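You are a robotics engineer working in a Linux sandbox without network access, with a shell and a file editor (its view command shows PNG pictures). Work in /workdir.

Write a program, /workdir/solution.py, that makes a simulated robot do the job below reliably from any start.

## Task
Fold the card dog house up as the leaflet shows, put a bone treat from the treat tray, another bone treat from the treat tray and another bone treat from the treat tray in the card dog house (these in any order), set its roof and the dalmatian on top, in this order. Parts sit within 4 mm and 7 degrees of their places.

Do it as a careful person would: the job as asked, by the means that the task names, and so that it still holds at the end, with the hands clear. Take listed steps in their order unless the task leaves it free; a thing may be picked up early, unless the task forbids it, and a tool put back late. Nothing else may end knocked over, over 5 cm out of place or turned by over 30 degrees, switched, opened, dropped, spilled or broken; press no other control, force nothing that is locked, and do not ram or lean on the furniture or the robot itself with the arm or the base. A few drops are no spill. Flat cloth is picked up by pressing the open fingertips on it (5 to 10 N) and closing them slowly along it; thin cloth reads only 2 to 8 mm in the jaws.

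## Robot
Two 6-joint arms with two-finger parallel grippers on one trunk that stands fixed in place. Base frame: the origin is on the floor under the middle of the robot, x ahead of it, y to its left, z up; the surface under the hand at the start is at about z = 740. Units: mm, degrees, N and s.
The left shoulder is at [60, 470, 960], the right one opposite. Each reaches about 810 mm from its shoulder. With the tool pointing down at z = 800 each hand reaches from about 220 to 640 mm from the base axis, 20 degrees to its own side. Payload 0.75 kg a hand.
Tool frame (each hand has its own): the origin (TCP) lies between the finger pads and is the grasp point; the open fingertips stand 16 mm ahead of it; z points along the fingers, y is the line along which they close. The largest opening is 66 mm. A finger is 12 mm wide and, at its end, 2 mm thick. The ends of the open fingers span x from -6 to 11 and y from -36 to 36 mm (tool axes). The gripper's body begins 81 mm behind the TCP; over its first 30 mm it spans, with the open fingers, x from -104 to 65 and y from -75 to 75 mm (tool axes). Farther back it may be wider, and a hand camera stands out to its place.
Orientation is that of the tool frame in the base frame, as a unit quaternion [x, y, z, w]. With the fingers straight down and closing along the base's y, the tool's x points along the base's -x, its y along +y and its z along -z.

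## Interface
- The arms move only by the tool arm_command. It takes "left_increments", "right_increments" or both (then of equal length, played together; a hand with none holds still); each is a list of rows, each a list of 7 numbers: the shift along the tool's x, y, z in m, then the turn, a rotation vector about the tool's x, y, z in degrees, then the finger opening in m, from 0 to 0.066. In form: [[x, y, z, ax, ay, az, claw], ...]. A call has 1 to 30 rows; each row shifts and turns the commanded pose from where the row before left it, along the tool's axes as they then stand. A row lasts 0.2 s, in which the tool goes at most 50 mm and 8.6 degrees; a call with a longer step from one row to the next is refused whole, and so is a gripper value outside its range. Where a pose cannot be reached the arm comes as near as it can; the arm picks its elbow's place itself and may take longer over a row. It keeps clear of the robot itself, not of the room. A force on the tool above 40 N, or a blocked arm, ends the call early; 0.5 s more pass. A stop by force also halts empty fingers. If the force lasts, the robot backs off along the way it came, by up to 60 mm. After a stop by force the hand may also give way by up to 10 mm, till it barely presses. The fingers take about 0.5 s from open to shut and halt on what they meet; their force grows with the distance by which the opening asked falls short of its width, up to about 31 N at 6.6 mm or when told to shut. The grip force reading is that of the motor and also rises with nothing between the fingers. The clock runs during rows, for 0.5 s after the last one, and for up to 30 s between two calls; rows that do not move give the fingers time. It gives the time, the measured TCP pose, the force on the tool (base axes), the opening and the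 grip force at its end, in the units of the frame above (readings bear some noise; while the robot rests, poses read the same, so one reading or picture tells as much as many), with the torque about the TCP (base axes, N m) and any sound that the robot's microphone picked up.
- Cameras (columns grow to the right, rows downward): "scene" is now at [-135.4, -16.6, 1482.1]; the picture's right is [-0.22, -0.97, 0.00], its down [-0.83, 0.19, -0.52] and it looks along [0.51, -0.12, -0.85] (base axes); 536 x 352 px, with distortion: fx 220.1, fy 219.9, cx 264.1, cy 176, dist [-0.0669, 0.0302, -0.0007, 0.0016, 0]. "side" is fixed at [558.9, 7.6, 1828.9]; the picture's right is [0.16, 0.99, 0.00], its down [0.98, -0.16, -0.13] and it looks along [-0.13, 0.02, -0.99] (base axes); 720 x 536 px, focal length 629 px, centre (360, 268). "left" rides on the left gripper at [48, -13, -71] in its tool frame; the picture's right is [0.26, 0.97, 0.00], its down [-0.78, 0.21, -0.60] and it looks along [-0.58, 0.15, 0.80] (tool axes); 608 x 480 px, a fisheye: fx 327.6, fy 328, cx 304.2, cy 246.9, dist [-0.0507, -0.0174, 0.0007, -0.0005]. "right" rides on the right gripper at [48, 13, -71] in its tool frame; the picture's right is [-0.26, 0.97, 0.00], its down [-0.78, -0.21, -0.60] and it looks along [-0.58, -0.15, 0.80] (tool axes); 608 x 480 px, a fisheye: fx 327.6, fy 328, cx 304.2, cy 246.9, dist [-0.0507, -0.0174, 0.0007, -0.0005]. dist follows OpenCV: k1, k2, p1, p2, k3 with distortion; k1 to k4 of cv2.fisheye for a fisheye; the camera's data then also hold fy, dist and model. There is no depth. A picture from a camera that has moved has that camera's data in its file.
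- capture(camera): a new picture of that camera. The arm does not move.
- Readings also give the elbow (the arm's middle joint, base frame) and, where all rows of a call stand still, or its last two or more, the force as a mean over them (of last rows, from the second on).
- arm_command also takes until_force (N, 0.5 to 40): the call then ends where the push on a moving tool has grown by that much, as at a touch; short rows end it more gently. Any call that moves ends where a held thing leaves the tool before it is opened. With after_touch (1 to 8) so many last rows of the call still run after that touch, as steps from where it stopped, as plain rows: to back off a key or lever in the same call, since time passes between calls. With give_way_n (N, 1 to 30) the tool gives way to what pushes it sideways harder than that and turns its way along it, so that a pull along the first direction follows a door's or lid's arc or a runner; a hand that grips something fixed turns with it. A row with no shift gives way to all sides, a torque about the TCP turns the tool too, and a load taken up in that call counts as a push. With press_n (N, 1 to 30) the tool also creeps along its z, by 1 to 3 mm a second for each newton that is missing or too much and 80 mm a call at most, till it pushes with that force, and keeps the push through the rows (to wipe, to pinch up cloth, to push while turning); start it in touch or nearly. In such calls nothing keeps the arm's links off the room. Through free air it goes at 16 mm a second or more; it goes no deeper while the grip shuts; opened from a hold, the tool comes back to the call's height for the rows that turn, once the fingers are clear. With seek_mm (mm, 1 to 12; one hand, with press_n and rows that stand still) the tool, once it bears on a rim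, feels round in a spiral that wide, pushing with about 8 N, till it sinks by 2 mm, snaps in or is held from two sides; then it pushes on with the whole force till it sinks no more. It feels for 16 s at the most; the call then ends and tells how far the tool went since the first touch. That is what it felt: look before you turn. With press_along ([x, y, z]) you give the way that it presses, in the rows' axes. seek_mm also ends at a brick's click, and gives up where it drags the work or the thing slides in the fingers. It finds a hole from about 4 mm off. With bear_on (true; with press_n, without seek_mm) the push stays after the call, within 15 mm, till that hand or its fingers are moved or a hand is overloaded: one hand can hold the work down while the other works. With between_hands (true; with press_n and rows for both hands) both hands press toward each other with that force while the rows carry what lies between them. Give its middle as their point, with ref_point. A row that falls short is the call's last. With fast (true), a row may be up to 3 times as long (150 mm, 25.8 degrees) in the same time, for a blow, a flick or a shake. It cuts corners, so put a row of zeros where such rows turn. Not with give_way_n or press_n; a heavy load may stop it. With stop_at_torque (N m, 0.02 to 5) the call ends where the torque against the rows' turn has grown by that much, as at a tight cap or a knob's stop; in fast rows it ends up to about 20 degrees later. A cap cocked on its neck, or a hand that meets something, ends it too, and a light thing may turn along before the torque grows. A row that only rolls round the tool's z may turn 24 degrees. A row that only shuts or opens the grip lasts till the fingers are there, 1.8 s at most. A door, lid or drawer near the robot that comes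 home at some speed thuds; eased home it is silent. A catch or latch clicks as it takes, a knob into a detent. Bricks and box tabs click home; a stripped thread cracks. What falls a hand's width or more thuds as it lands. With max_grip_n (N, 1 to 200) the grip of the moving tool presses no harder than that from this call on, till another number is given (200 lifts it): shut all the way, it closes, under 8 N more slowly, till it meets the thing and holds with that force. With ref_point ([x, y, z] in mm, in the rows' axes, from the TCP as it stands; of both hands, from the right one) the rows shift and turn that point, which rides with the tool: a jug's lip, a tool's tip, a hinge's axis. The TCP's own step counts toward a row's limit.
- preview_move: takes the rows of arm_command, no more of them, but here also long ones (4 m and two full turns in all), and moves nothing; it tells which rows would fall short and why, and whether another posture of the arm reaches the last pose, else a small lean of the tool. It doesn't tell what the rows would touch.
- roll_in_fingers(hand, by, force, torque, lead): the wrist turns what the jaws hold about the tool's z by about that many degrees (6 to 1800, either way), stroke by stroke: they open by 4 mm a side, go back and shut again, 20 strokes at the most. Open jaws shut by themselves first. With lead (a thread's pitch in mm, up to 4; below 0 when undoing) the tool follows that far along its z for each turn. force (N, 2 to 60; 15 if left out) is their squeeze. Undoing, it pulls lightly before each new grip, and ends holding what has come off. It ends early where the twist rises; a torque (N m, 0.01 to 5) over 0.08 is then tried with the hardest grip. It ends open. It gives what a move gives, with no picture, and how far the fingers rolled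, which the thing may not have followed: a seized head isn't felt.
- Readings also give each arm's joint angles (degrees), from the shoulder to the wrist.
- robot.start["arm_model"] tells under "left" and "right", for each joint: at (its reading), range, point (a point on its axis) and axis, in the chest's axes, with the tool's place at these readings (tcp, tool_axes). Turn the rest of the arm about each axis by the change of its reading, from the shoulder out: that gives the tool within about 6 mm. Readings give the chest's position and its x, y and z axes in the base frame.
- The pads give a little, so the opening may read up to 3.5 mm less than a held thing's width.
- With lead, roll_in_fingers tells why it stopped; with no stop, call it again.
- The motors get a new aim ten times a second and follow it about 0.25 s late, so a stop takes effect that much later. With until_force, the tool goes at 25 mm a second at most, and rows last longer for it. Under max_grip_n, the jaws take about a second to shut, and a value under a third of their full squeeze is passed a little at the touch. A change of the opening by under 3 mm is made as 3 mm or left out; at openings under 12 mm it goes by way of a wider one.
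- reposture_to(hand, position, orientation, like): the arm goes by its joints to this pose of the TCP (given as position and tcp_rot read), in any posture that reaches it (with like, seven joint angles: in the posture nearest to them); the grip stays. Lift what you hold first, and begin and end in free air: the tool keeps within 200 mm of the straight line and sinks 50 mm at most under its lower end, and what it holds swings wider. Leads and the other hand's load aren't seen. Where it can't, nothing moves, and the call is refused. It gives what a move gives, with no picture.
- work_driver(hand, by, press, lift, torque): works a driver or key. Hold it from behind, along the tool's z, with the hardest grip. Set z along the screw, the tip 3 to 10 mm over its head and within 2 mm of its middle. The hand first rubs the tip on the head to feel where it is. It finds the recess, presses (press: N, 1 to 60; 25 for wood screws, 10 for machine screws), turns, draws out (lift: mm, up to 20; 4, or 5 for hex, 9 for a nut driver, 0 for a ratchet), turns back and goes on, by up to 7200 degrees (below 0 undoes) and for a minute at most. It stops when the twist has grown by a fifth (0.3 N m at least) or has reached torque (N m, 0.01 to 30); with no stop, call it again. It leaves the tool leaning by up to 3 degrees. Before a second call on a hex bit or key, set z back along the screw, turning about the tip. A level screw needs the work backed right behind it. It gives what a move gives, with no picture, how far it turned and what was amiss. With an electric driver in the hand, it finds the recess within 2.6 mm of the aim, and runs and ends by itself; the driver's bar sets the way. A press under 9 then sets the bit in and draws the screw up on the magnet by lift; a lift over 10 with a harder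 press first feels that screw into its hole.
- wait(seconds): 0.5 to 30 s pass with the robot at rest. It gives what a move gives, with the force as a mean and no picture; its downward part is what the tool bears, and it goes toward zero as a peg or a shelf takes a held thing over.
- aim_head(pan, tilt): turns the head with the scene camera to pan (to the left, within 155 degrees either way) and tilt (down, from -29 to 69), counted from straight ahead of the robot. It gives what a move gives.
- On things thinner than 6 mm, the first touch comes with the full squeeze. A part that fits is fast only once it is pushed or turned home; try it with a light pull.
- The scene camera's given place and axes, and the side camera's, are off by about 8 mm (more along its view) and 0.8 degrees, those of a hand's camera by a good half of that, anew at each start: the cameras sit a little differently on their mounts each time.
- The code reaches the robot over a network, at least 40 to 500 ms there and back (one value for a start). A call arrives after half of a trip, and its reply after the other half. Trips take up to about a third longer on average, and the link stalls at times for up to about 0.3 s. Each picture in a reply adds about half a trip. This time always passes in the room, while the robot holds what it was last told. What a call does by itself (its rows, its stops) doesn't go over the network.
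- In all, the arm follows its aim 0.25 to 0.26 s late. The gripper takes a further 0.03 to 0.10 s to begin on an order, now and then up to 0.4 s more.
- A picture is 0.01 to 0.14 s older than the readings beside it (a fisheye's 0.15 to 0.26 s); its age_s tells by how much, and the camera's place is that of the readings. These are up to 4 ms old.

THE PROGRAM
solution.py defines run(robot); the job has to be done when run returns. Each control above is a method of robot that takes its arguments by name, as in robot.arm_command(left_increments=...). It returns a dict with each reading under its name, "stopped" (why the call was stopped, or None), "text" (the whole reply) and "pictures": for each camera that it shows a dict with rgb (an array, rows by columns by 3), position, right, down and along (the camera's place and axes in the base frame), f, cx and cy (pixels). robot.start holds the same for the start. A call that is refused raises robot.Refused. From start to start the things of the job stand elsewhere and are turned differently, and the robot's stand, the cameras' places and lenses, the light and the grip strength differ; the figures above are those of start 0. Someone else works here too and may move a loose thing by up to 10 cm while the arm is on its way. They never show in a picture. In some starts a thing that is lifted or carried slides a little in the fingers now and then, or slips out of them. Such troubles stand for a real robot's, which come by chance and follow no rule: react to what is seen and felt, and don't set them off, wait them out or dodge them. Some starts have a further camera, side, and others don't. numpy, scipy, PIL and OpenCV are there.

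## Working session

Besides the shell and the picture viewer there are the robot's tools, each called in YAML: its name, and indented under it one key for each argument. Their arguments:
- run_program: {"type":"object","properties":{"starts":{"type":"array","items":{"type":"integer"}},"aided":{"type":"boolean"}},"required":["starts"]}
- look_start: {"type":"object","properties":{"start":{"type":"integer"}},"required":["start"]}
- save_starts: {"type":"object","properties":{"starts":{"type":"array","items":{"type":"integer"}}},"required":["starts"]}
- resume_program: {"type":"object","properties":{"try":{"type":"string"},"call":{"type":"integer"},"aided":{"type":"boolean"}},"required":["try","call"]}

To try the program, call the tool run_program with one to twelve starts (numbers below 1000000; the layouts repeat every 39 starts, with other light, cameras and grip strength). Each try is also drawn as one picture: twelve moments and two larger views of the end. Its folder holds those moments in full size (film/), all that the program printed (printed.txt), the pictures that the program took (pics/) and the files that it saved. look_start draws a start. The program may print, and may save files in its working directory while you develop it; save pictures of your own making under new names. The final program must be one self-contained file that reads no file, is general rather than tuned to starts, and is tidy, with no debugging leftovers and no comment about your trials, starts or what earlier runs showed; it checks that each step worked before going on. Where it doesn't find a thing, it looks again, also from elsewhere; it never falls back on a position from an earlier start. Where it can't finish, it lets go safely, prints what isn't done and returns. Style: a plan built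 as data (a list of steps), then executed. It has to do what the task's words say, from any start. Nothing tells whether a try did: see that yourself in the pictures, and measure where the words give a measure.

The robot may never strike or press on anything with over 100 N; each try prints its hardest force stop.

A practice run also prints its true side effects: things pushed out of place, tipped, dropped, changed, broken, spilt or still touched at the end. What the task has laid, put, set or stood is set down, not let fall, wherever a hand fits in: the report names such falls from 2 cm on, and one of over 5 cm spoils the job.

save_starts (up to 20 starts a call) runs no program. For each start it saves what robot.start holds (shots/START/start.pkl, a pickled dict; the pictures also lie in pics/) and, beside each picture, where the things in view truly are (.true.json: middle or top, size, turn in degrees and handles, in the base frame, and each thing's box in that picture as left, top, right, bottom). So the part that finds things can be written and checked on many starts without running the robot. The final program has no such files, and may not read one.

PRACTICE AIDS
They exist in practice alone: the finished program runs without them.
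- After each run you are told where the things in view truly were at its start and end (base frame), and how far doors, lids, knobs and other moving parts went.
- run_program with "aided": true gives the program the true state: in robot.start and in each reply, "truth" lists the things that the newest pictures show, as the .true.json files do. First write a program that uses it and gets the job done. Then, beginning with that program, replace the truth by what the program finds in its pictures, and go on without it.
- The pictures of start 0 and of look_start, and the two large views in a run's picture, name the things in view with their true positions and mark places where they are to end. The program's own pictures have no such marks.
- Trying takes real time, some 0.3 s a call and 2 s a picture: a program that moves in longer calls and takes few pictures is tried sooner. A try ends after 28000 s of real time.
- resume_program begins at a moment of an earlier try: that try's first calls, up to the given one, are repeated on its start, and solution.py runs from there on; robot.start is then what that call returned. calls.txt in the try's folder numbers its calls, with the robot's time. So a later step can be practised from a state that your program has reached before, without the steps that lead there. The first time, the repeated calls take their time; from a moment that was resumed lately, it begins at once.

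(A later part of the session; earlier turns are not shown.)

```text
truly, parts that move: card dog house left front ear turns from 90 (shut) to 0 (open) degrees: -0 at the start, -29.1 to 140.8 on the way, 89.5 at the end; card dog house left inner wall turns from 90 (shut) to 0 (open) degrees: -0 at the start, -0 to 94 on the way, 89.9 at the end; card dog house left wall top turns from 90 (shut) to 0 (open) degrees: -0 at the start, -0 to 101.8 on the way, 90.3 at the end; card dog house left outer wall turns from 90 (shut) to 0 (open) degrees: 0 at the start, -0.3 to 90.5 on the way, 89.5 at the end; card dog house back gable turns from 90 (shut) to 0 (open) degrees: -0 at the start, -0 to 151.2 on the way, 88.7 at the end; card dog house right back ear turns from 90 (shut) to 0 (open) degrees: 0 at the start, -24.6 to 138.7 on the way, 89.5 at the end; card dog house right outer wall turns from 90 (shut) to 0 (open) degrees: 0 at the start, -0.1 to 90.5 on the way, 89.5 at the end; card dog house front gable turns from 90 (shut) to 0 (open) degrees: -0 at the start, -0 to 153.5 on the way, 90 at the end
All steps are done.

start 55: the program ran to its end; ended at 1063 s after 604 calls; force stops 0; side effects: none; picture: runs/040_start55/film.png
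truly, at the start (base frame, mm): card dog house middle [450.0, -76.0, 741.0], turned -92.0 degrees; bone treat middle [413.0, 354.0, 753.0], turned 151.0 degrees; card dog house inside top [454.0, -76.0, 742.0], turned -92.0 degrees; bone treat middle [387.0, 298.0, 753.0], turned 158.0 degrees; bone treat middle [360.0, 242.0, 753.0], turned 165.0 degrees; red dog house roof middle [415.0, -364.0, 796.0], turned 29.0 degrees; stamped dalmatian middle [290.0, -385.0, 804.0], turned -95.0 degrees; card dog house left inner wall middle [455.0, 77.0, 741.0], turned to -0.0 degrees (shut 90.0, open 0.0); card dog house left wall top middle [454.0, 49.0, 741.0], turned to -0.0 degrees (shut 90.0, open 0.0); card dog house left front ear middle [373.0, 19.0, 741.0], turned to -0.0 degrees (shut 90.0, open 0.0); card dog house left outer wall middle [453.0, 21.0, 741.0], turned to 0.0 degrees (shut 90.0, open 0.0); treat tray middle [387.0, 298.0, 746.0], turned 158.0 degrees; card dog house left back ear middle [534.0, 14.0, 741.0], turned to 0.0 degrees (shut 90.0, open 0.0); card dog house front gable middle [353.0, -73.0, 741.0], turned to -0.0 degrees (shut 90.0, open 0.0); card dog house right front ear middle [367.0, -166.0, 741.0], turned to 0.0 degrees (shut 90.0, open 0.0); card dog house right outer wall middle [447.0, -173.0, 741.0], turned to 0.0 degrees (shut 90.0, open 0.0)
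truly, at the end (base frame, mm): card dog house middle [379.0, -23.0, 741.0], turned -179.0 degrees; bone treat middle [379.0, -14.0, 750.0], turned -88.0 degrees; card dog house inside top [379.0, -27.0, 742.0], turned -179.0 degrees; bone treat middle [350.0, -23.0, 750.0], turned -87.0 degrees; bone treat middle [414.0, -18.0, 750.0], turned -85.0 degrees; red dog house roof middle [379.0, -22.0, 825.0], turned 1.0 degrees; stamped dalmatian middle [380.0, -21.0, 897.0], turned -179.0 degrees; roof holder middle [367.0, -391.0, 754.0], turned -94.0 degrees; treat tray middle [387.0, 298.0, 746.0], turned 158.0 degrees; card dog house back gable middle [380.0, -79.0, 783.0], turned to 90.2 degrees (shut 90.0, open 0.0); card dog house right back ear middle [311.0, -56.0, 765.0], turned to 89.5 degrees (shut 90.0, open 0.0); card dog house right wall top middle [310.0, -25.0, 793.0], turned to 88.8 degrees (shut 90.0, open 0.0); card dog house right outer wall middle [308.0, -25.0, 767.0], turned to 89.5 degrees (shut 90.0, open 0.0); card dog house right inner wall middle [313.0, -25.0, 768.0], turned to 90.4 degrees (shut 90.0, open 0.0)
truly, parts that move: card dog house left inner wall turns from 90 (shut) to 0 (open) degrees: -0 at the start, -0.1 to 96.1 on the way, 89.3 at the end; card dog house left wall top turns from 90 (shut) to 0 (open) degrees: -0 at the start, -0 to 102.7 on the way, 89.9 at the end; card dog house left front ear turns from 90 (shut) to 0 (open) degrees: -0 at the start, -23.9 to 139.6 on the way, 89.5 at the end; card dog house left outer wall turns from 90 (shut) to 0 (open) degrees: 0 at the start, -0.4 to 90.5 on the way, 89.5 at the end; card dog house left back ear turns from 90 (shut) to 0 (open) degrees: 0 at the start, -26.2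 to 150.4 on the way, 89.5 at the end; card dog house front gable turns from 90 (shut) to 0 (open) degrees: -0 at the start, -0 to 151 on the way, 89.2 at the end; card dog house right front ear turns from 90 (shut) to 0 (open) degrees: 0 at the start, -23.9 to 149.4 on the way, 89.5 at the end; card dog house right outer wall turns from 90 (shut) to 0 (open) degrees: 0 at the start, -0.3 to 90.5 on the way, 89.5 at the end
Trying to set the dalmatian on top: the dalmatian doesn't stay upright
All steps are done.

start 56: the program ran to its end; ended at 914 s after 496 calls; force stops 1, the hardest at 62 N; side effects: none; picture: runs/040_start56/film.png
truly, at the start (base frame, mm): card dog house middle [349.0, 1.0, 741.0], turned -80.0 degrees; bone treat middle [369.0, 333.0, 753.0], turned 84.0 degrees; card dog house inside top [353.0, 1.0, 742.0], turned -80.0 degrees; bone treat middle [308.0, 344.0, 753.0], turned 91.0 degrees; bone treat middle [430.0, 323.0, 753.0], turned 77.0 degrees; red dog house roof middle [453.0, -329.0, 792.0], turned 105.0 degrees; stamped dalmatian middle [268.0, -361.0, 804.0], turned -93.0 degrees; card dog house right outer wall middle [365.0, -95.0, 741.0], turned to 0.0 degrees (shut 90.0, open 0.0); card dog house right wall top middle [370.0, -123.0, 741.0], turned to -0.0 degrees (shut 90.0, open 0.0); card dog house right front ear middle [285.0, -104.0, 741.0], turned to 0.0 degrees (shut 90.0, open 0.0); card dog house right inner wall middle [374.0, -151.0, 741.0], turned to -0.0 degrees (shut 90.0, open 0.0); card dog house right back ear middle [443.0, -78.0, 741.0], turned to 0.0 degrees (shut 90.0, open 0.0); card dog house front gable middle [252.0, -16.0, 741.0], turned to -0.0 degrees (shut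 90.0, open 0.0); card dog house back gable middle [445.0, 17.0, 741.0], turned to -0.0 degrees (shut 90.0, open 0.0); card dog house left front ear middle [254.0, 79.0, 741.0], turned to -0.0 degrees (shut 90.0, open 0.0); card dog house left wall top middle [328.0, 124.0, 741.0], turned to -0.0 degrees (shut 90.0, open 0.0)
truly, at the end (base frame, mm): card dog house middle [362.0, -8.0, 741.0], turned -1.0 degrees; bone treat middle [329.0, -4.0, 750.0], turned -91.0 degrees; card dog house inside top [362.0, -4.0, 742.0], turned -1.0 degrees; bone treat middle [360.0, -9.0, 750.0], turned -89.0 degrees; bone treat middle [396.0, -4.0, 750.0], turned -90.0 degrees; red dog house roof middle [362.0, -9.0, 825.0], turned 179.0 degrees; stamped dalmatian middle [362.0, -9.0, 897.0], turned -1.0 degrees; roof holder middle [346.0, -364.0, 754.0], turned -93.0 degrees; treat tray middle [369.0, 333.0, 746.0], turned 84.0 degrees; card dog house front gable middle [361.0, -64.0, 783.0], turned to 89.7 degrees (shut 90.0, open 0.0); card dog house back gable middle [363.0, 48.0, 783.0], turned to 90.4 degrees (shut 90.0, open 0.0); card dog house left front ear middle [293.0, -39.0, 766.0], turned to 89.5 degrees (shut 90.0, open 0.0)
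truly, parts that move: card dog house right outer wall turns from 90 (shut) to 0 (open) degrees: 0 at the start, -0.1 to 89.9 on the way, 89.5 at the end; card dog house right wall top turns from 90 (shut) to 0 (open) degrees: -0 at the start, -0 to 100.7 on the way, 91.6 at the end; card dog house right front ear turns from 90 (shut) to 0 (open) degrees: 0 at the start, -27.6 to 146.8 on the way, 89.5 at the end; card dog house right inner wall turns from 90 (shut) to 0 (open) degrees: -0 at the start, -0 to 97.6 on the way, 88.5 at the end; card dog house right back ear turns from 90 (shut) to 0 (open) degrees: 0 at the start, -27.6 to 140.3 on the way, 89.5 at the end; card dog house front gable turns from 90 (shut) to 0 (open) degrees: -0 at the start, -0 to 152.3 on the way, 89.7 at the end; card dog house back gable turns from 90 (shut) to 0 (open) degrees: -0 at the start, -0 to 153.2 on the way, 90.4 at the end; card dog house left front ear turns from 90 (shut) to 0 (open) degrees: -0 at the start, -27.6 to 141.8 on the way, 89.5 at the end
Trying to put the first treat in: stopped in row 1 (left hand): the force on the tool passed its limit at 62 N (the readings are from after the stop); the commanded pose is now the measured one
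All steps are done.

start 57: the program ran to its end; ended at 1098 s after 486 calls; force stops 0; side effects: none; picture: runs/040_start57/film.png
truly, at the start (base frame, mm): card dog house middle [452.0, 109.0, 741.0], turned -86.0 degrees; bone treat middle [297.0, 455.0, 753.0], turned 170.0 degrees; card dog house inside top [456.0, 109.0, 742.0], turned -86.0 degrees; bone treat middle [312.0, 516.0, 753.0], turned 163.0 degrees; bone treat middle [283.0, 395.0, 753.0], turned 177.0 degrees; red dog house roof middle [401.0, -202.0, 792.0], turned 82.0 degrees; stamped dalmatian middle [281.0, -192.0, 804.0], turned -121.0 degrees; card dog house right front ear middle [379.0, 10.0, 741.0], turned to 0.0 degrees (shut 90.0, open 0.0); card dog house right wall top middle [462.0, -16.0, 741.0], turned to -0.0 degrees (shut 90.0, open 0.0); card dog house right inner wall middle [464.0, -44.0, 741.0], turned to -0.0 degrees (shut 90.0, open 0.0); card dog house right outer wall middle [460.0, 12.0, 741.0], turned to 0.0 degrees (shut 90.0, open 0.0); card dog house front gable middle [355.0, 101.0, 741.0], turned to -0.0 degrees (shut 90.0, open 0.0); treat tray middle [297.0, 455.0, 746.0], turned 170.0 degrees; card dog house left inner wall middle [440.0, 262.0, 741.0], turned to -0.0 degrees (shut 90.0, open 0.0); card dog house right back ear middle [540.0, 23.0, 741.0], turned to 0.0 degrees (shut 90.0, open 0.0); roof holder middle [348.0, -231.0, 754.0], turned -121.0 degrees
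truly, at the end (base frame, mm): card dog house middle [324.0, 21.0, 741.0], turned 1.0 degrees; bone treat middle [324.0, 24.0, 750.0], turned -91.0 degrees; card dog house inside top [324.0, 25.0, 742.0], turned 1.0 degrees; bone treat middle [293.0, 22.0, 750.0], turned -92.0 degrees; bone treat middle [357.0, 21.0, 750.0], turned -90.0 degrees; red dog house roof middle [324.0, 22.0, 825.0], turned 1.0 degrees; stamped dalmatian middle [324.0, 22.0, 897.0], turned 0.0 degrees; treat tray middle [297.0, 455.0, 746.0], turned 170.0 degrees; roof holder middle [349.0, -231.0, 754.0], turned -120.0 degrees; card dog house back gable middle [323.0, 78.0, 783.0], turned to 89.4 degrees (shut 90.0, open 0.0); card dog house left back ear middle [255.0, 52.0, 766.0], turned to 89.5 degrees (shut 90.0, open 0.0); card dog house front gable middle [324.0, -35.0, 783.0], turned to 88.9 degrees (shut 90.0, open 0.0); card dog house left wall top middle [255.0, 21.0, 793.0], turned to 89.6 degrees (shut 90.0, open 0.0)
truly, parts that move: card dog house right front ear turns from 90 (shut) to 0 (open) degrees: 0 at the start, -25.9 to 151.4 on the way, 89.5 at the end; card dog house right wall top turns from 90 (shut) to 0 (open) degrees: -0 at the start, -0 to 100.4 on the way, 89.9 at the end; card dog house right inner wall turns from 90 (shut) to 0 (open) degrees: -0 at the start, -0 to 96.4 on the way, 89.9 at the end; card dog house right outer wall turns from 90 (shut) to 0 (open) degrees: 0 at the start, -0.3 to 90.5 on the way, 89.5 at the end; card dog house front gable turns from 90 (shut) to 0 (open) degrees: -0 at the start, -0 to 151.6 on the way, 88.9 at the end; card dog house left inner wall turns from 90 (shut) to 0 (open) degrees: -0 at the start, -0.2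 to 97.2 on the way, 89.6 at the end; card dog house right back ear turns from 90 (shut) to 0 (open) degrees: 0 at the start, -21.7 to 139.9 on the way, 89.5 at the end; card dog house left front ear turns from 90 (shut) to 0 (open) degrees: -0 at the start, -25.9 to 137.7 on the way, 89.5 at the end
All steps are done.

start 58: the program ran to its end; ended at 1036 s after 581 calls; force stops 0; side effects: none; picture: runs/040_start58/film.png
truly, at the start (base frame, mm): card dog house middle [469.0, -37.0, 741.0], turned -59.0 degrees; bone treat middle [371.0, 280.0, 753.0], turned -164.0 degrees; card dog house inside top [472.0, -35.0, 742.0], turned -59.0 degrees; bone treat middle [385.0, 219.0, 753.0], turned -157.0 degrees; bone treat middle [357.0, 341.0, 753.0], turned -171.0 degrees; red dog house roof middle [488.0, -305.0, 792.0], turned 69.0 degrees; stamped dalmatian middle [351.0, -399.0, 804.0], turned -89.0 degrees; card dog house left inner wall middle [389.0, 93.0, 741.0], turned to -0.0 degrees (shut 90.0, open 0.0); card dog house left wall top middle [404.0, 70.0, 741.0], turned to -0.0 degrees (shut 90.0, open 0.0); treat tray middle [371.0, 280.0, 746.0], turned -164.0 degrees; card dog house front gable middle [386.0, -88.0, 741.0], turned to -0.0 degrees (shut 90.0, open 0.0); card dog house left outer wall middle [418.0, 45.0, 741.0], turned to 0.0 degrees (shut 90.0, open 0.0); card dog house left front ear middle [352.0, 0.0, 741.0], turned to -0.0 degrees (shut 90.0, open 0.0); card dog house left back ear middle [489.0, 84.0, 741.0], turned to 0.0 degrees (shut 90.0, open 0.0); card dog house right front ear middle [449.0, -158.0, 741.0], turned to 0.0 degrees (shut 90.0, open 0.0); card dog house right outer wall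 middle [520.0, -120.0, 741.0], turned to 0.0 degrees (shut 90.0, open 0.0)
truly, at the end (base frame, mm): card dog house middle [371.0, -28.0, 741.0], turned 2.0 degrees; bone treat middle [372.0, -22.0, 750.0], turned -90.0 degrees; card dog house inside top [371.0, -24.0, 742.0], turned 2.0 degrees; bone treat middle [341.0, -26.0, 750.0], turned -87.0 degrees; bone treat middle [407.0, -25.0, 750.0], turned -88.0 degrees; red dog house roof middle [371.0, -28.0, 825.0], turned 2.0 degrees; stamped dalmatian middle [371.0, -27.0, 897.0], turned 2.0 degrees; roof holder middle [430.0, -397.0, 754.0], turned -89.0 degrees; treat tray middle [371.0, 280.0, 746.0], turned -164.0 degrees; card dog house front gable middle [373.0, -83.0, 783.0], turned to 91.2 degrees (shut 90.0, open 0.0); card dog house left front ear middle [304.0, -61.0, 765.0], turned to 89.5 degrees (shut 90.0, open 0.0); card dog house left wall top middle [303.0, -30.0, 793.0], turned to 89.0 degrees (shut 90.0, open 0.0); card dog house left outer wall middle [300.0, -30.0, 767.0], turned to 89.5 degrees (shut 90.0, open 0.0); card dog house left inner wall middle [306.0, -29.0, 768.0], turned to 90.2 degrees (shut 90.0, open 0.0)
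truly, parts that move: card dog house left inner wall turns from 90 (shut) to 0 (open) degrees: -0 at the start, -0 to 96.1 on the way, 90.2 at the end; card dog house left wall top turns from 90 (shut) to 0 (open) degrees: -0 at the start, -0 to 100.7 on the way, 89 at the end; card dog house front gable turns from 90 (shut) to 0 (open) degrees: -0 at the start, -0 to 151.3 on the way, 91.2 at the end; card dog house left outer wall turns from 90 (shut) to 0 (open) degrees: 0 at the start, -0.3 to 90.5 on the way, 89.5 at the end; card dog house left front ear turns from 90 (shut) to 0 (open) degrees: -0 at the start, -25 to 143.2 on the way, 89.5 at the end; card dog house left back ear turns from 90 (shut) to 0 (open) degrees: 0 at the start, -27 to 152 on the way, 89.5 at the end; card dog house right front ear turns from 90 (shut) to 0 (open) degrees: 0 at the start, -25 to 150.3 on the way, 89.5 at the end; card dog house right outer wall turns from 90 (shut) to 0 (open) degrees: 0 at the start, -0.1 to 90.5 on the way, 89.5 at the end
All steps are done.

start 59: the program ran to its end; ended at 1228 s after 604 calls; force stops 0; side effects: none; picture: runs/040_start59/film.png
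truly, at the start (base frame, mm): card dog house middle [426.0, 144.0, 741.0], turned -55.0 degrees; bone treat middle [399.0, 433.0, 753.0], turned 59.0 degrees; card dog house inside top [430.0, 147.0, 742.0], turned -55.0 degrees; bone treat middle [344.0, 462.0, 753.0], turned 66.0 degrees; bone treat middle [289.0, 491.0, 753.0], turned 73.0 degrees; red dog house roof middle [470.0, -292.0, 792.0], turned 91.0 degrees; stamped dalmatian middle [298.0, -247.0, 804.0], turned -78.0 degrees; card dog house left inner wall middle [339.0, 270.0, 741.0], turned to -0.0 degrees (shut 90.0, open 0.0); card dog house left wall top middle [355.0, 247.0, 741.0], turned to -0.0 degrees (shut 90.0, open 0.0); card dog house left outer wall middle [371.0, 224.0, 741.0], turned to 0.0 degrees (shut 90.0, open 0.0); treat tray middle [344.0, 462.0, 746.0], turned 66.0 degrees; card dog house left back ear middle [440.0, 267.0, 741.0], turned to 0.0 degrees (shut 90.0, open 0.0); card dog house front gable middle [346.0, 89.0, 741.0], turned to -0.0 degrees (shut 90.0, open 0.0); card dog house right front ear middle [413.0, 22.0, 741.0], turned to 0.0 degrees (shut 90.0, open 0.0); card dog house left front ear middle [307.0, 175.0, 741.0], turned to -0.0 degrees (shut 90.0, open 0.0); card dog house right outer wall middle [482.0, 65.0, 741.0], turned to 0.0 degrees (shut 90.0, open 0.0)
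truly, at the end (base frame, mm): card dog house middle [363.0, -12.0, 741.0], turned 2.0 degrees; bone treat middle [358.0, -12.0, 750.0], turned -87.0 degrees; card dog house inside top [363.0, -8.0, 742.0], turned 2.0 degrees; bone treat middle [332.0, -11.0, 750.0], turned -89.0 degrees; bone treat middle [396.0, -5.0, 750.0], turned 91.0 degrees; red dog house roof middle [363.0, -12.0, 825.0], turned -178.0 degrees; stamped dalmatian middle [298.0, -247.0, 804.0], turned -78.0 degrees; card dog house front gable middle [365.0, -68.0, 783.0], turned to 89.2 degrees (shut 90.0, open 0.0); card dog house left wall top middle [294.0, -14.0, 793.0], turned to 90.1 degrees (shut 90.0, open 0.0); card dog house left front ear middle [296.0, -46.0, 766.0], turned to 89.5 degrees (shut 90.0, open 0.0); card dog house right wall top middle [432.0, -10.0, 793.0], turned to 89.7 degrees (shut 90.0, open 0.0); card dog house right front ear middle [433.0, -41.0, 766.0], turned to 89.5 degrees (shut 90.0, open 0.0); card dog house left inner wall middle [297.0, -14.0, 767.0], turned to 89.8 degrees (shut 90.0, open 0.0); card dog house left outer wall middle [292.0, -14.0, 767.0], turned to 89.5 degrees (shut 90.0, open 0.0); card dog house right inner wall middle [429.0, -10.0, 768.0], turned to 90.3 degrees (shut 90.0, open 0.0); card dog house right outer wall middle [434.0, -10.0, 767.0], turned to 89.5 degrees (shut 90.0, open 0.0)
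truly, parts that move: card dog house left inner wall turns from 90 (shut) to 0 (open) degrees: -0 at the start, -0.2 to 104.5 on the way, 89.8 at the end; card dog house left wall top turns from 90 (shut) to 0 (open) degrees: -0 at the start, -0 to 100.5 on the way, 90.1 at the end; card dog house left outer wall turns from 90 (shut) to 0 (open) degrees: 0 at the start, -0.7 to 90.5 on the way, 89.5 at the end; card dog house left back ear turns from 90 (shut) to 0 (open) degrees: 0 at the start, -27.6 to 155 on the way, 89.5 at the end; card dog house front gable turns from 90 (shut) to 0 (open) degrees: -0 at the start, -0 to 152.7 on the way, 89.2 at the end; card dog house right front ear turns from 90 (shut) to 0 (open) degrees: 0 at the start, -27.5 to 155.2 on the way, 89.5 at the end; card dog house left front ear turns from 90 (shut) to 0 (open) degrees: -0 at the start, -27.5 to 140.9 on the way, 89.5 at the end; card dog house right outer wall turns from 90 (shut) to 0 (open) degrees: 0 at the start, -0.2 to 90.4 on the way, 89.5 at the end
Trying to set the dalmatian on top: the dalmatian is not to be seen
Trying to set the dalmatian on top: the dalmatian is not to be seen
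Trying to set the dalmatian on top: the dalmatian is not to be seen
Trying to set the dalmatian on top: the dalmatian is not to be seen
Trying to set the dalmatian on top: the dalmatian is not to be seen
Not done: set the dalmatian on top

start 60: the program ran to its end; ended at 375 s after 218 calls; force stops 5, the hardest at 43 N; side effects: none; picture: runs/040_start60/film.png
truly, at the start (base frame, mm): card dog house middle [449.0, -22.0, 741.0], turned -26.0 degrees; bone treat middle [561.0, 237.0, 753.0], turned -157.0 degrees; card dog house inside top [451.0, -18.0, 742.0], turned -26.0 degrees; bone treat middle [540.0, 295.0, 753.0], turned -164.0 degrees; bone treat middle [581.0, 178.0, 753.0], turned -150.0 degrees; red dog house roof middle [543.0, -301.0, 792.0], turned -98.0 degrees; stamped dalmatian middle [453.0, -387.0, 804.0], turned -88.0 degrees; card dog house left back ear middle [401.0, 92.0, 741.0], turned to 0.0 degrees (shut 90.0, open 0.0); card dog house left inner wall middle [312.0, 46.0, 741.0], turned to -0.0 degrees (shut 90.0, open 0.0); card dog house left wall top middle [337.0, 34.0, 741.0], turned to -0.0 degrees (shut 90.0, open 0.0); card dog house left outer wall middle [362.0, 21.0, 741.0], turned to 0.0 degrees (shut 90.0, open 0.0); card dog house left front ear middle [331.0, -53.0, 741.0], turned to -0.0 degrees (shut 90.0, open 0.0); card dog house front gable middle [406.0, -109.0, 741.0], turned to -0.0 degrees (shut 90.0, open 0.0); card dog house back gable middle [492.0, 66.0, 741.0], turned to -0.0 degrees (shut 90.0, open 0.0); card dog house right front ear middle [497.0, -135.0, 741.0], turned to 0.0 degrees (shut 90.0, open 0.0); card dog house right outer wall middle [536.0, -64.0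, 741.0], turned to 0.0 degrees (shut 90.0, open 0.0)
truly, at the end (base frame, mm): card dog house middle [407.0, -34.0, 741.0], turned -169.0 degrees; bone treat middle [561.0, 237.0, 753.0], turned -157.0 degrees; card dog house inside top [408.0, -38.0, 742.0], turned -169.0 degrees; bone treat middle [540.0, 295.0, 753.0], turned -164.0 degrees; bone treat middle [581.0, 178.0, 753.0], turned -150.0 degrees; red dog house roof middle [543.0, -301.0, 792.0], turned -98.0 degrees; stamped dalmatian middle [453.0, -387.0, 804.0], turned -88.0 degrees; card dog house right back ear middle [328.0, -112.0, 765.0], turned to -13.9 degrees (shut 90.0, open 0.0); card dog house right wall top middle [284.0, -57.0, 741.0], turned to 1.1 degrees (shut 90.0, open 0.0); card dog house right outer wall middle [312.0, -52.0, 741.0], turned to -0.0 degrees (shut 90.0, open 0.0); card dog house right inner wall middle [257.0, -62.0, 742.0], turned to -0.0 degrees (shut 90.0, open 0.0); card dog house front gable middle [389.0, 62.0, 741.0], turned to 0.2 degrees (shut 90.0, open 0.0); card dog house back gable middle [418.0, -90.0, 783.0], turned to 89.2 degrees (shut 90.0, open 0.0); card dog house right front ear middle [301.0, 28.0, 742.0], turned to 1.2 degrees (shut 90.0, open 0.0); card dog house left front ear middle [484.0, 62.0, 742.0], turned to 1.0 degrees (shut 90.0, open 0.0); card dog house left outer wall middle [503.0, -16.0, 741.0], turned to 0.2 degrees (shut 90.0, open 0.0)
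truly, parts that move: card dog house left back ear turns from 90 (shut) to 0 (open) degrees: 0 at the start, -29.1 to 1.5 on the way, -13.9 at the end; card dog house left inner wall turns from 90 (shut) to 0 (open) degrees: -0 at the start, -0.1 to -0 on the way, -0.1 at the end; card dog house left wall top turns from 90 (shut) to 0 (open) degrees: -0 at the start, -0 to 0.9 on the way, 0.7 at the end; card dog house left outer wall turns from 90 (shut) to 0 (open) degrees: 0 at the start, -0.2 to 4.1 on the way, 0.2 at the end; card dog house left front ear turns from 90 (shut) to 0 (open) degrees: -0 at the start, -0 to 3.8 on the way, 1 at the end; card dog house front gable turns from 90 (shut) to 0 (open) degrees: -0 at the start, -0 to 1.4 on the way, 0.2 at the end; card dog house back gable turns from 90 (shut) to 0 (open) degrees: -0 at the start, -0 to 153.5 on the way, 89.2 at the end; card dog house right front ear turns from 90 (shut) to 0 (open) degrees: 0 at the start, 0 to 1.3 on the way, 1.2 at the end
Trying to raise the second gable: stopped in row 7 (right hand): the force on the tool passed its limit at 42 N (the readings are from after the stop); the commanded pose is now the measured one
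Trying to raise the second gable: stopped in row 3 (right hand): the force on the tool passed its limit at 42 N (the readings are from after the stop); the commanded pose is now the measured one
Trying to raise the second gable: stopped in row 4 (right hand): the force on the tool passed its limit at 43 N (the readings are from after the stop); the commanded pose is now the measured one
Trying to raise the second gable: stopped in row 10 (right hand): the force on the tool passed its limit at 41 N (the readings are from after the stop); the commanded pose is now the measured one
Trying to raise the second gable: stopped in row 2 (right hand): the force on the tool passed its limit at 40 N (the readings are from after the stop); the commanded pose is now the measured one
Not done: raise the second gable; fold the ears of one side in; fold the ears of the other side in; raise one wall and lock it over its ears; raise the other wall and lock it over its ears; set the house between the hands and find its door; put the first treat in; put the second treat in; put the third treat in; set the roof on; set the dalmatian on top
```

```bash
cd /workdir; ls; wc -l src/*.py; ls runs | tail -30; cat dev/mk.sh
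```

```text
__pycache__
dev
pics
runs
shots
solution.py
src
start0
v
  158 src/a_geom.py
  194 src/b_camera.py
  274 src/c_arm.py
  101 src/d_house.py
  174 src/e_see.py
   83 src/f_room.py
  154 src/g_parts.py
  159 src/h_bench.py
  116 src/i_shift.py
  275 src/j_fold.py
  292 src/k_fill.py
   70 src/z_plan.py
 2050 total
034_start14
034_start2
034_start21
034_start3
034_start5
034_start9
035_start0
036_start0
037_start0
038_start0
039_start41
039_start42
039_start43
039_start44
039_start45
039_start46
039_start47
039_start48
040_start49
040_start50
040_start51
040_start52
040_start53
040_start54
040_start55
040_start56
040_start57
040_start58
040_start59
040_start60
#!/bin/bash
# mk.sh [-s state] [-c code] files...
cd /workdir; S=""; C=""
if [ "$1" = "-s" ]; then S=$(cat $2); N=$(basename $2 .state); case $N in s[0-9]*) C="FIRST=${N#s}";; esac; shift 2; fi
if [ "$1" = "-c" ]; then C="$C
$2"; shift 2; fi
(cat src/[a-z]_*.py; echo "STATE='$S'"; cat dev/harness.py "$@"; echo "$C") > solution.py; python3 -m py_compile solution.py
```

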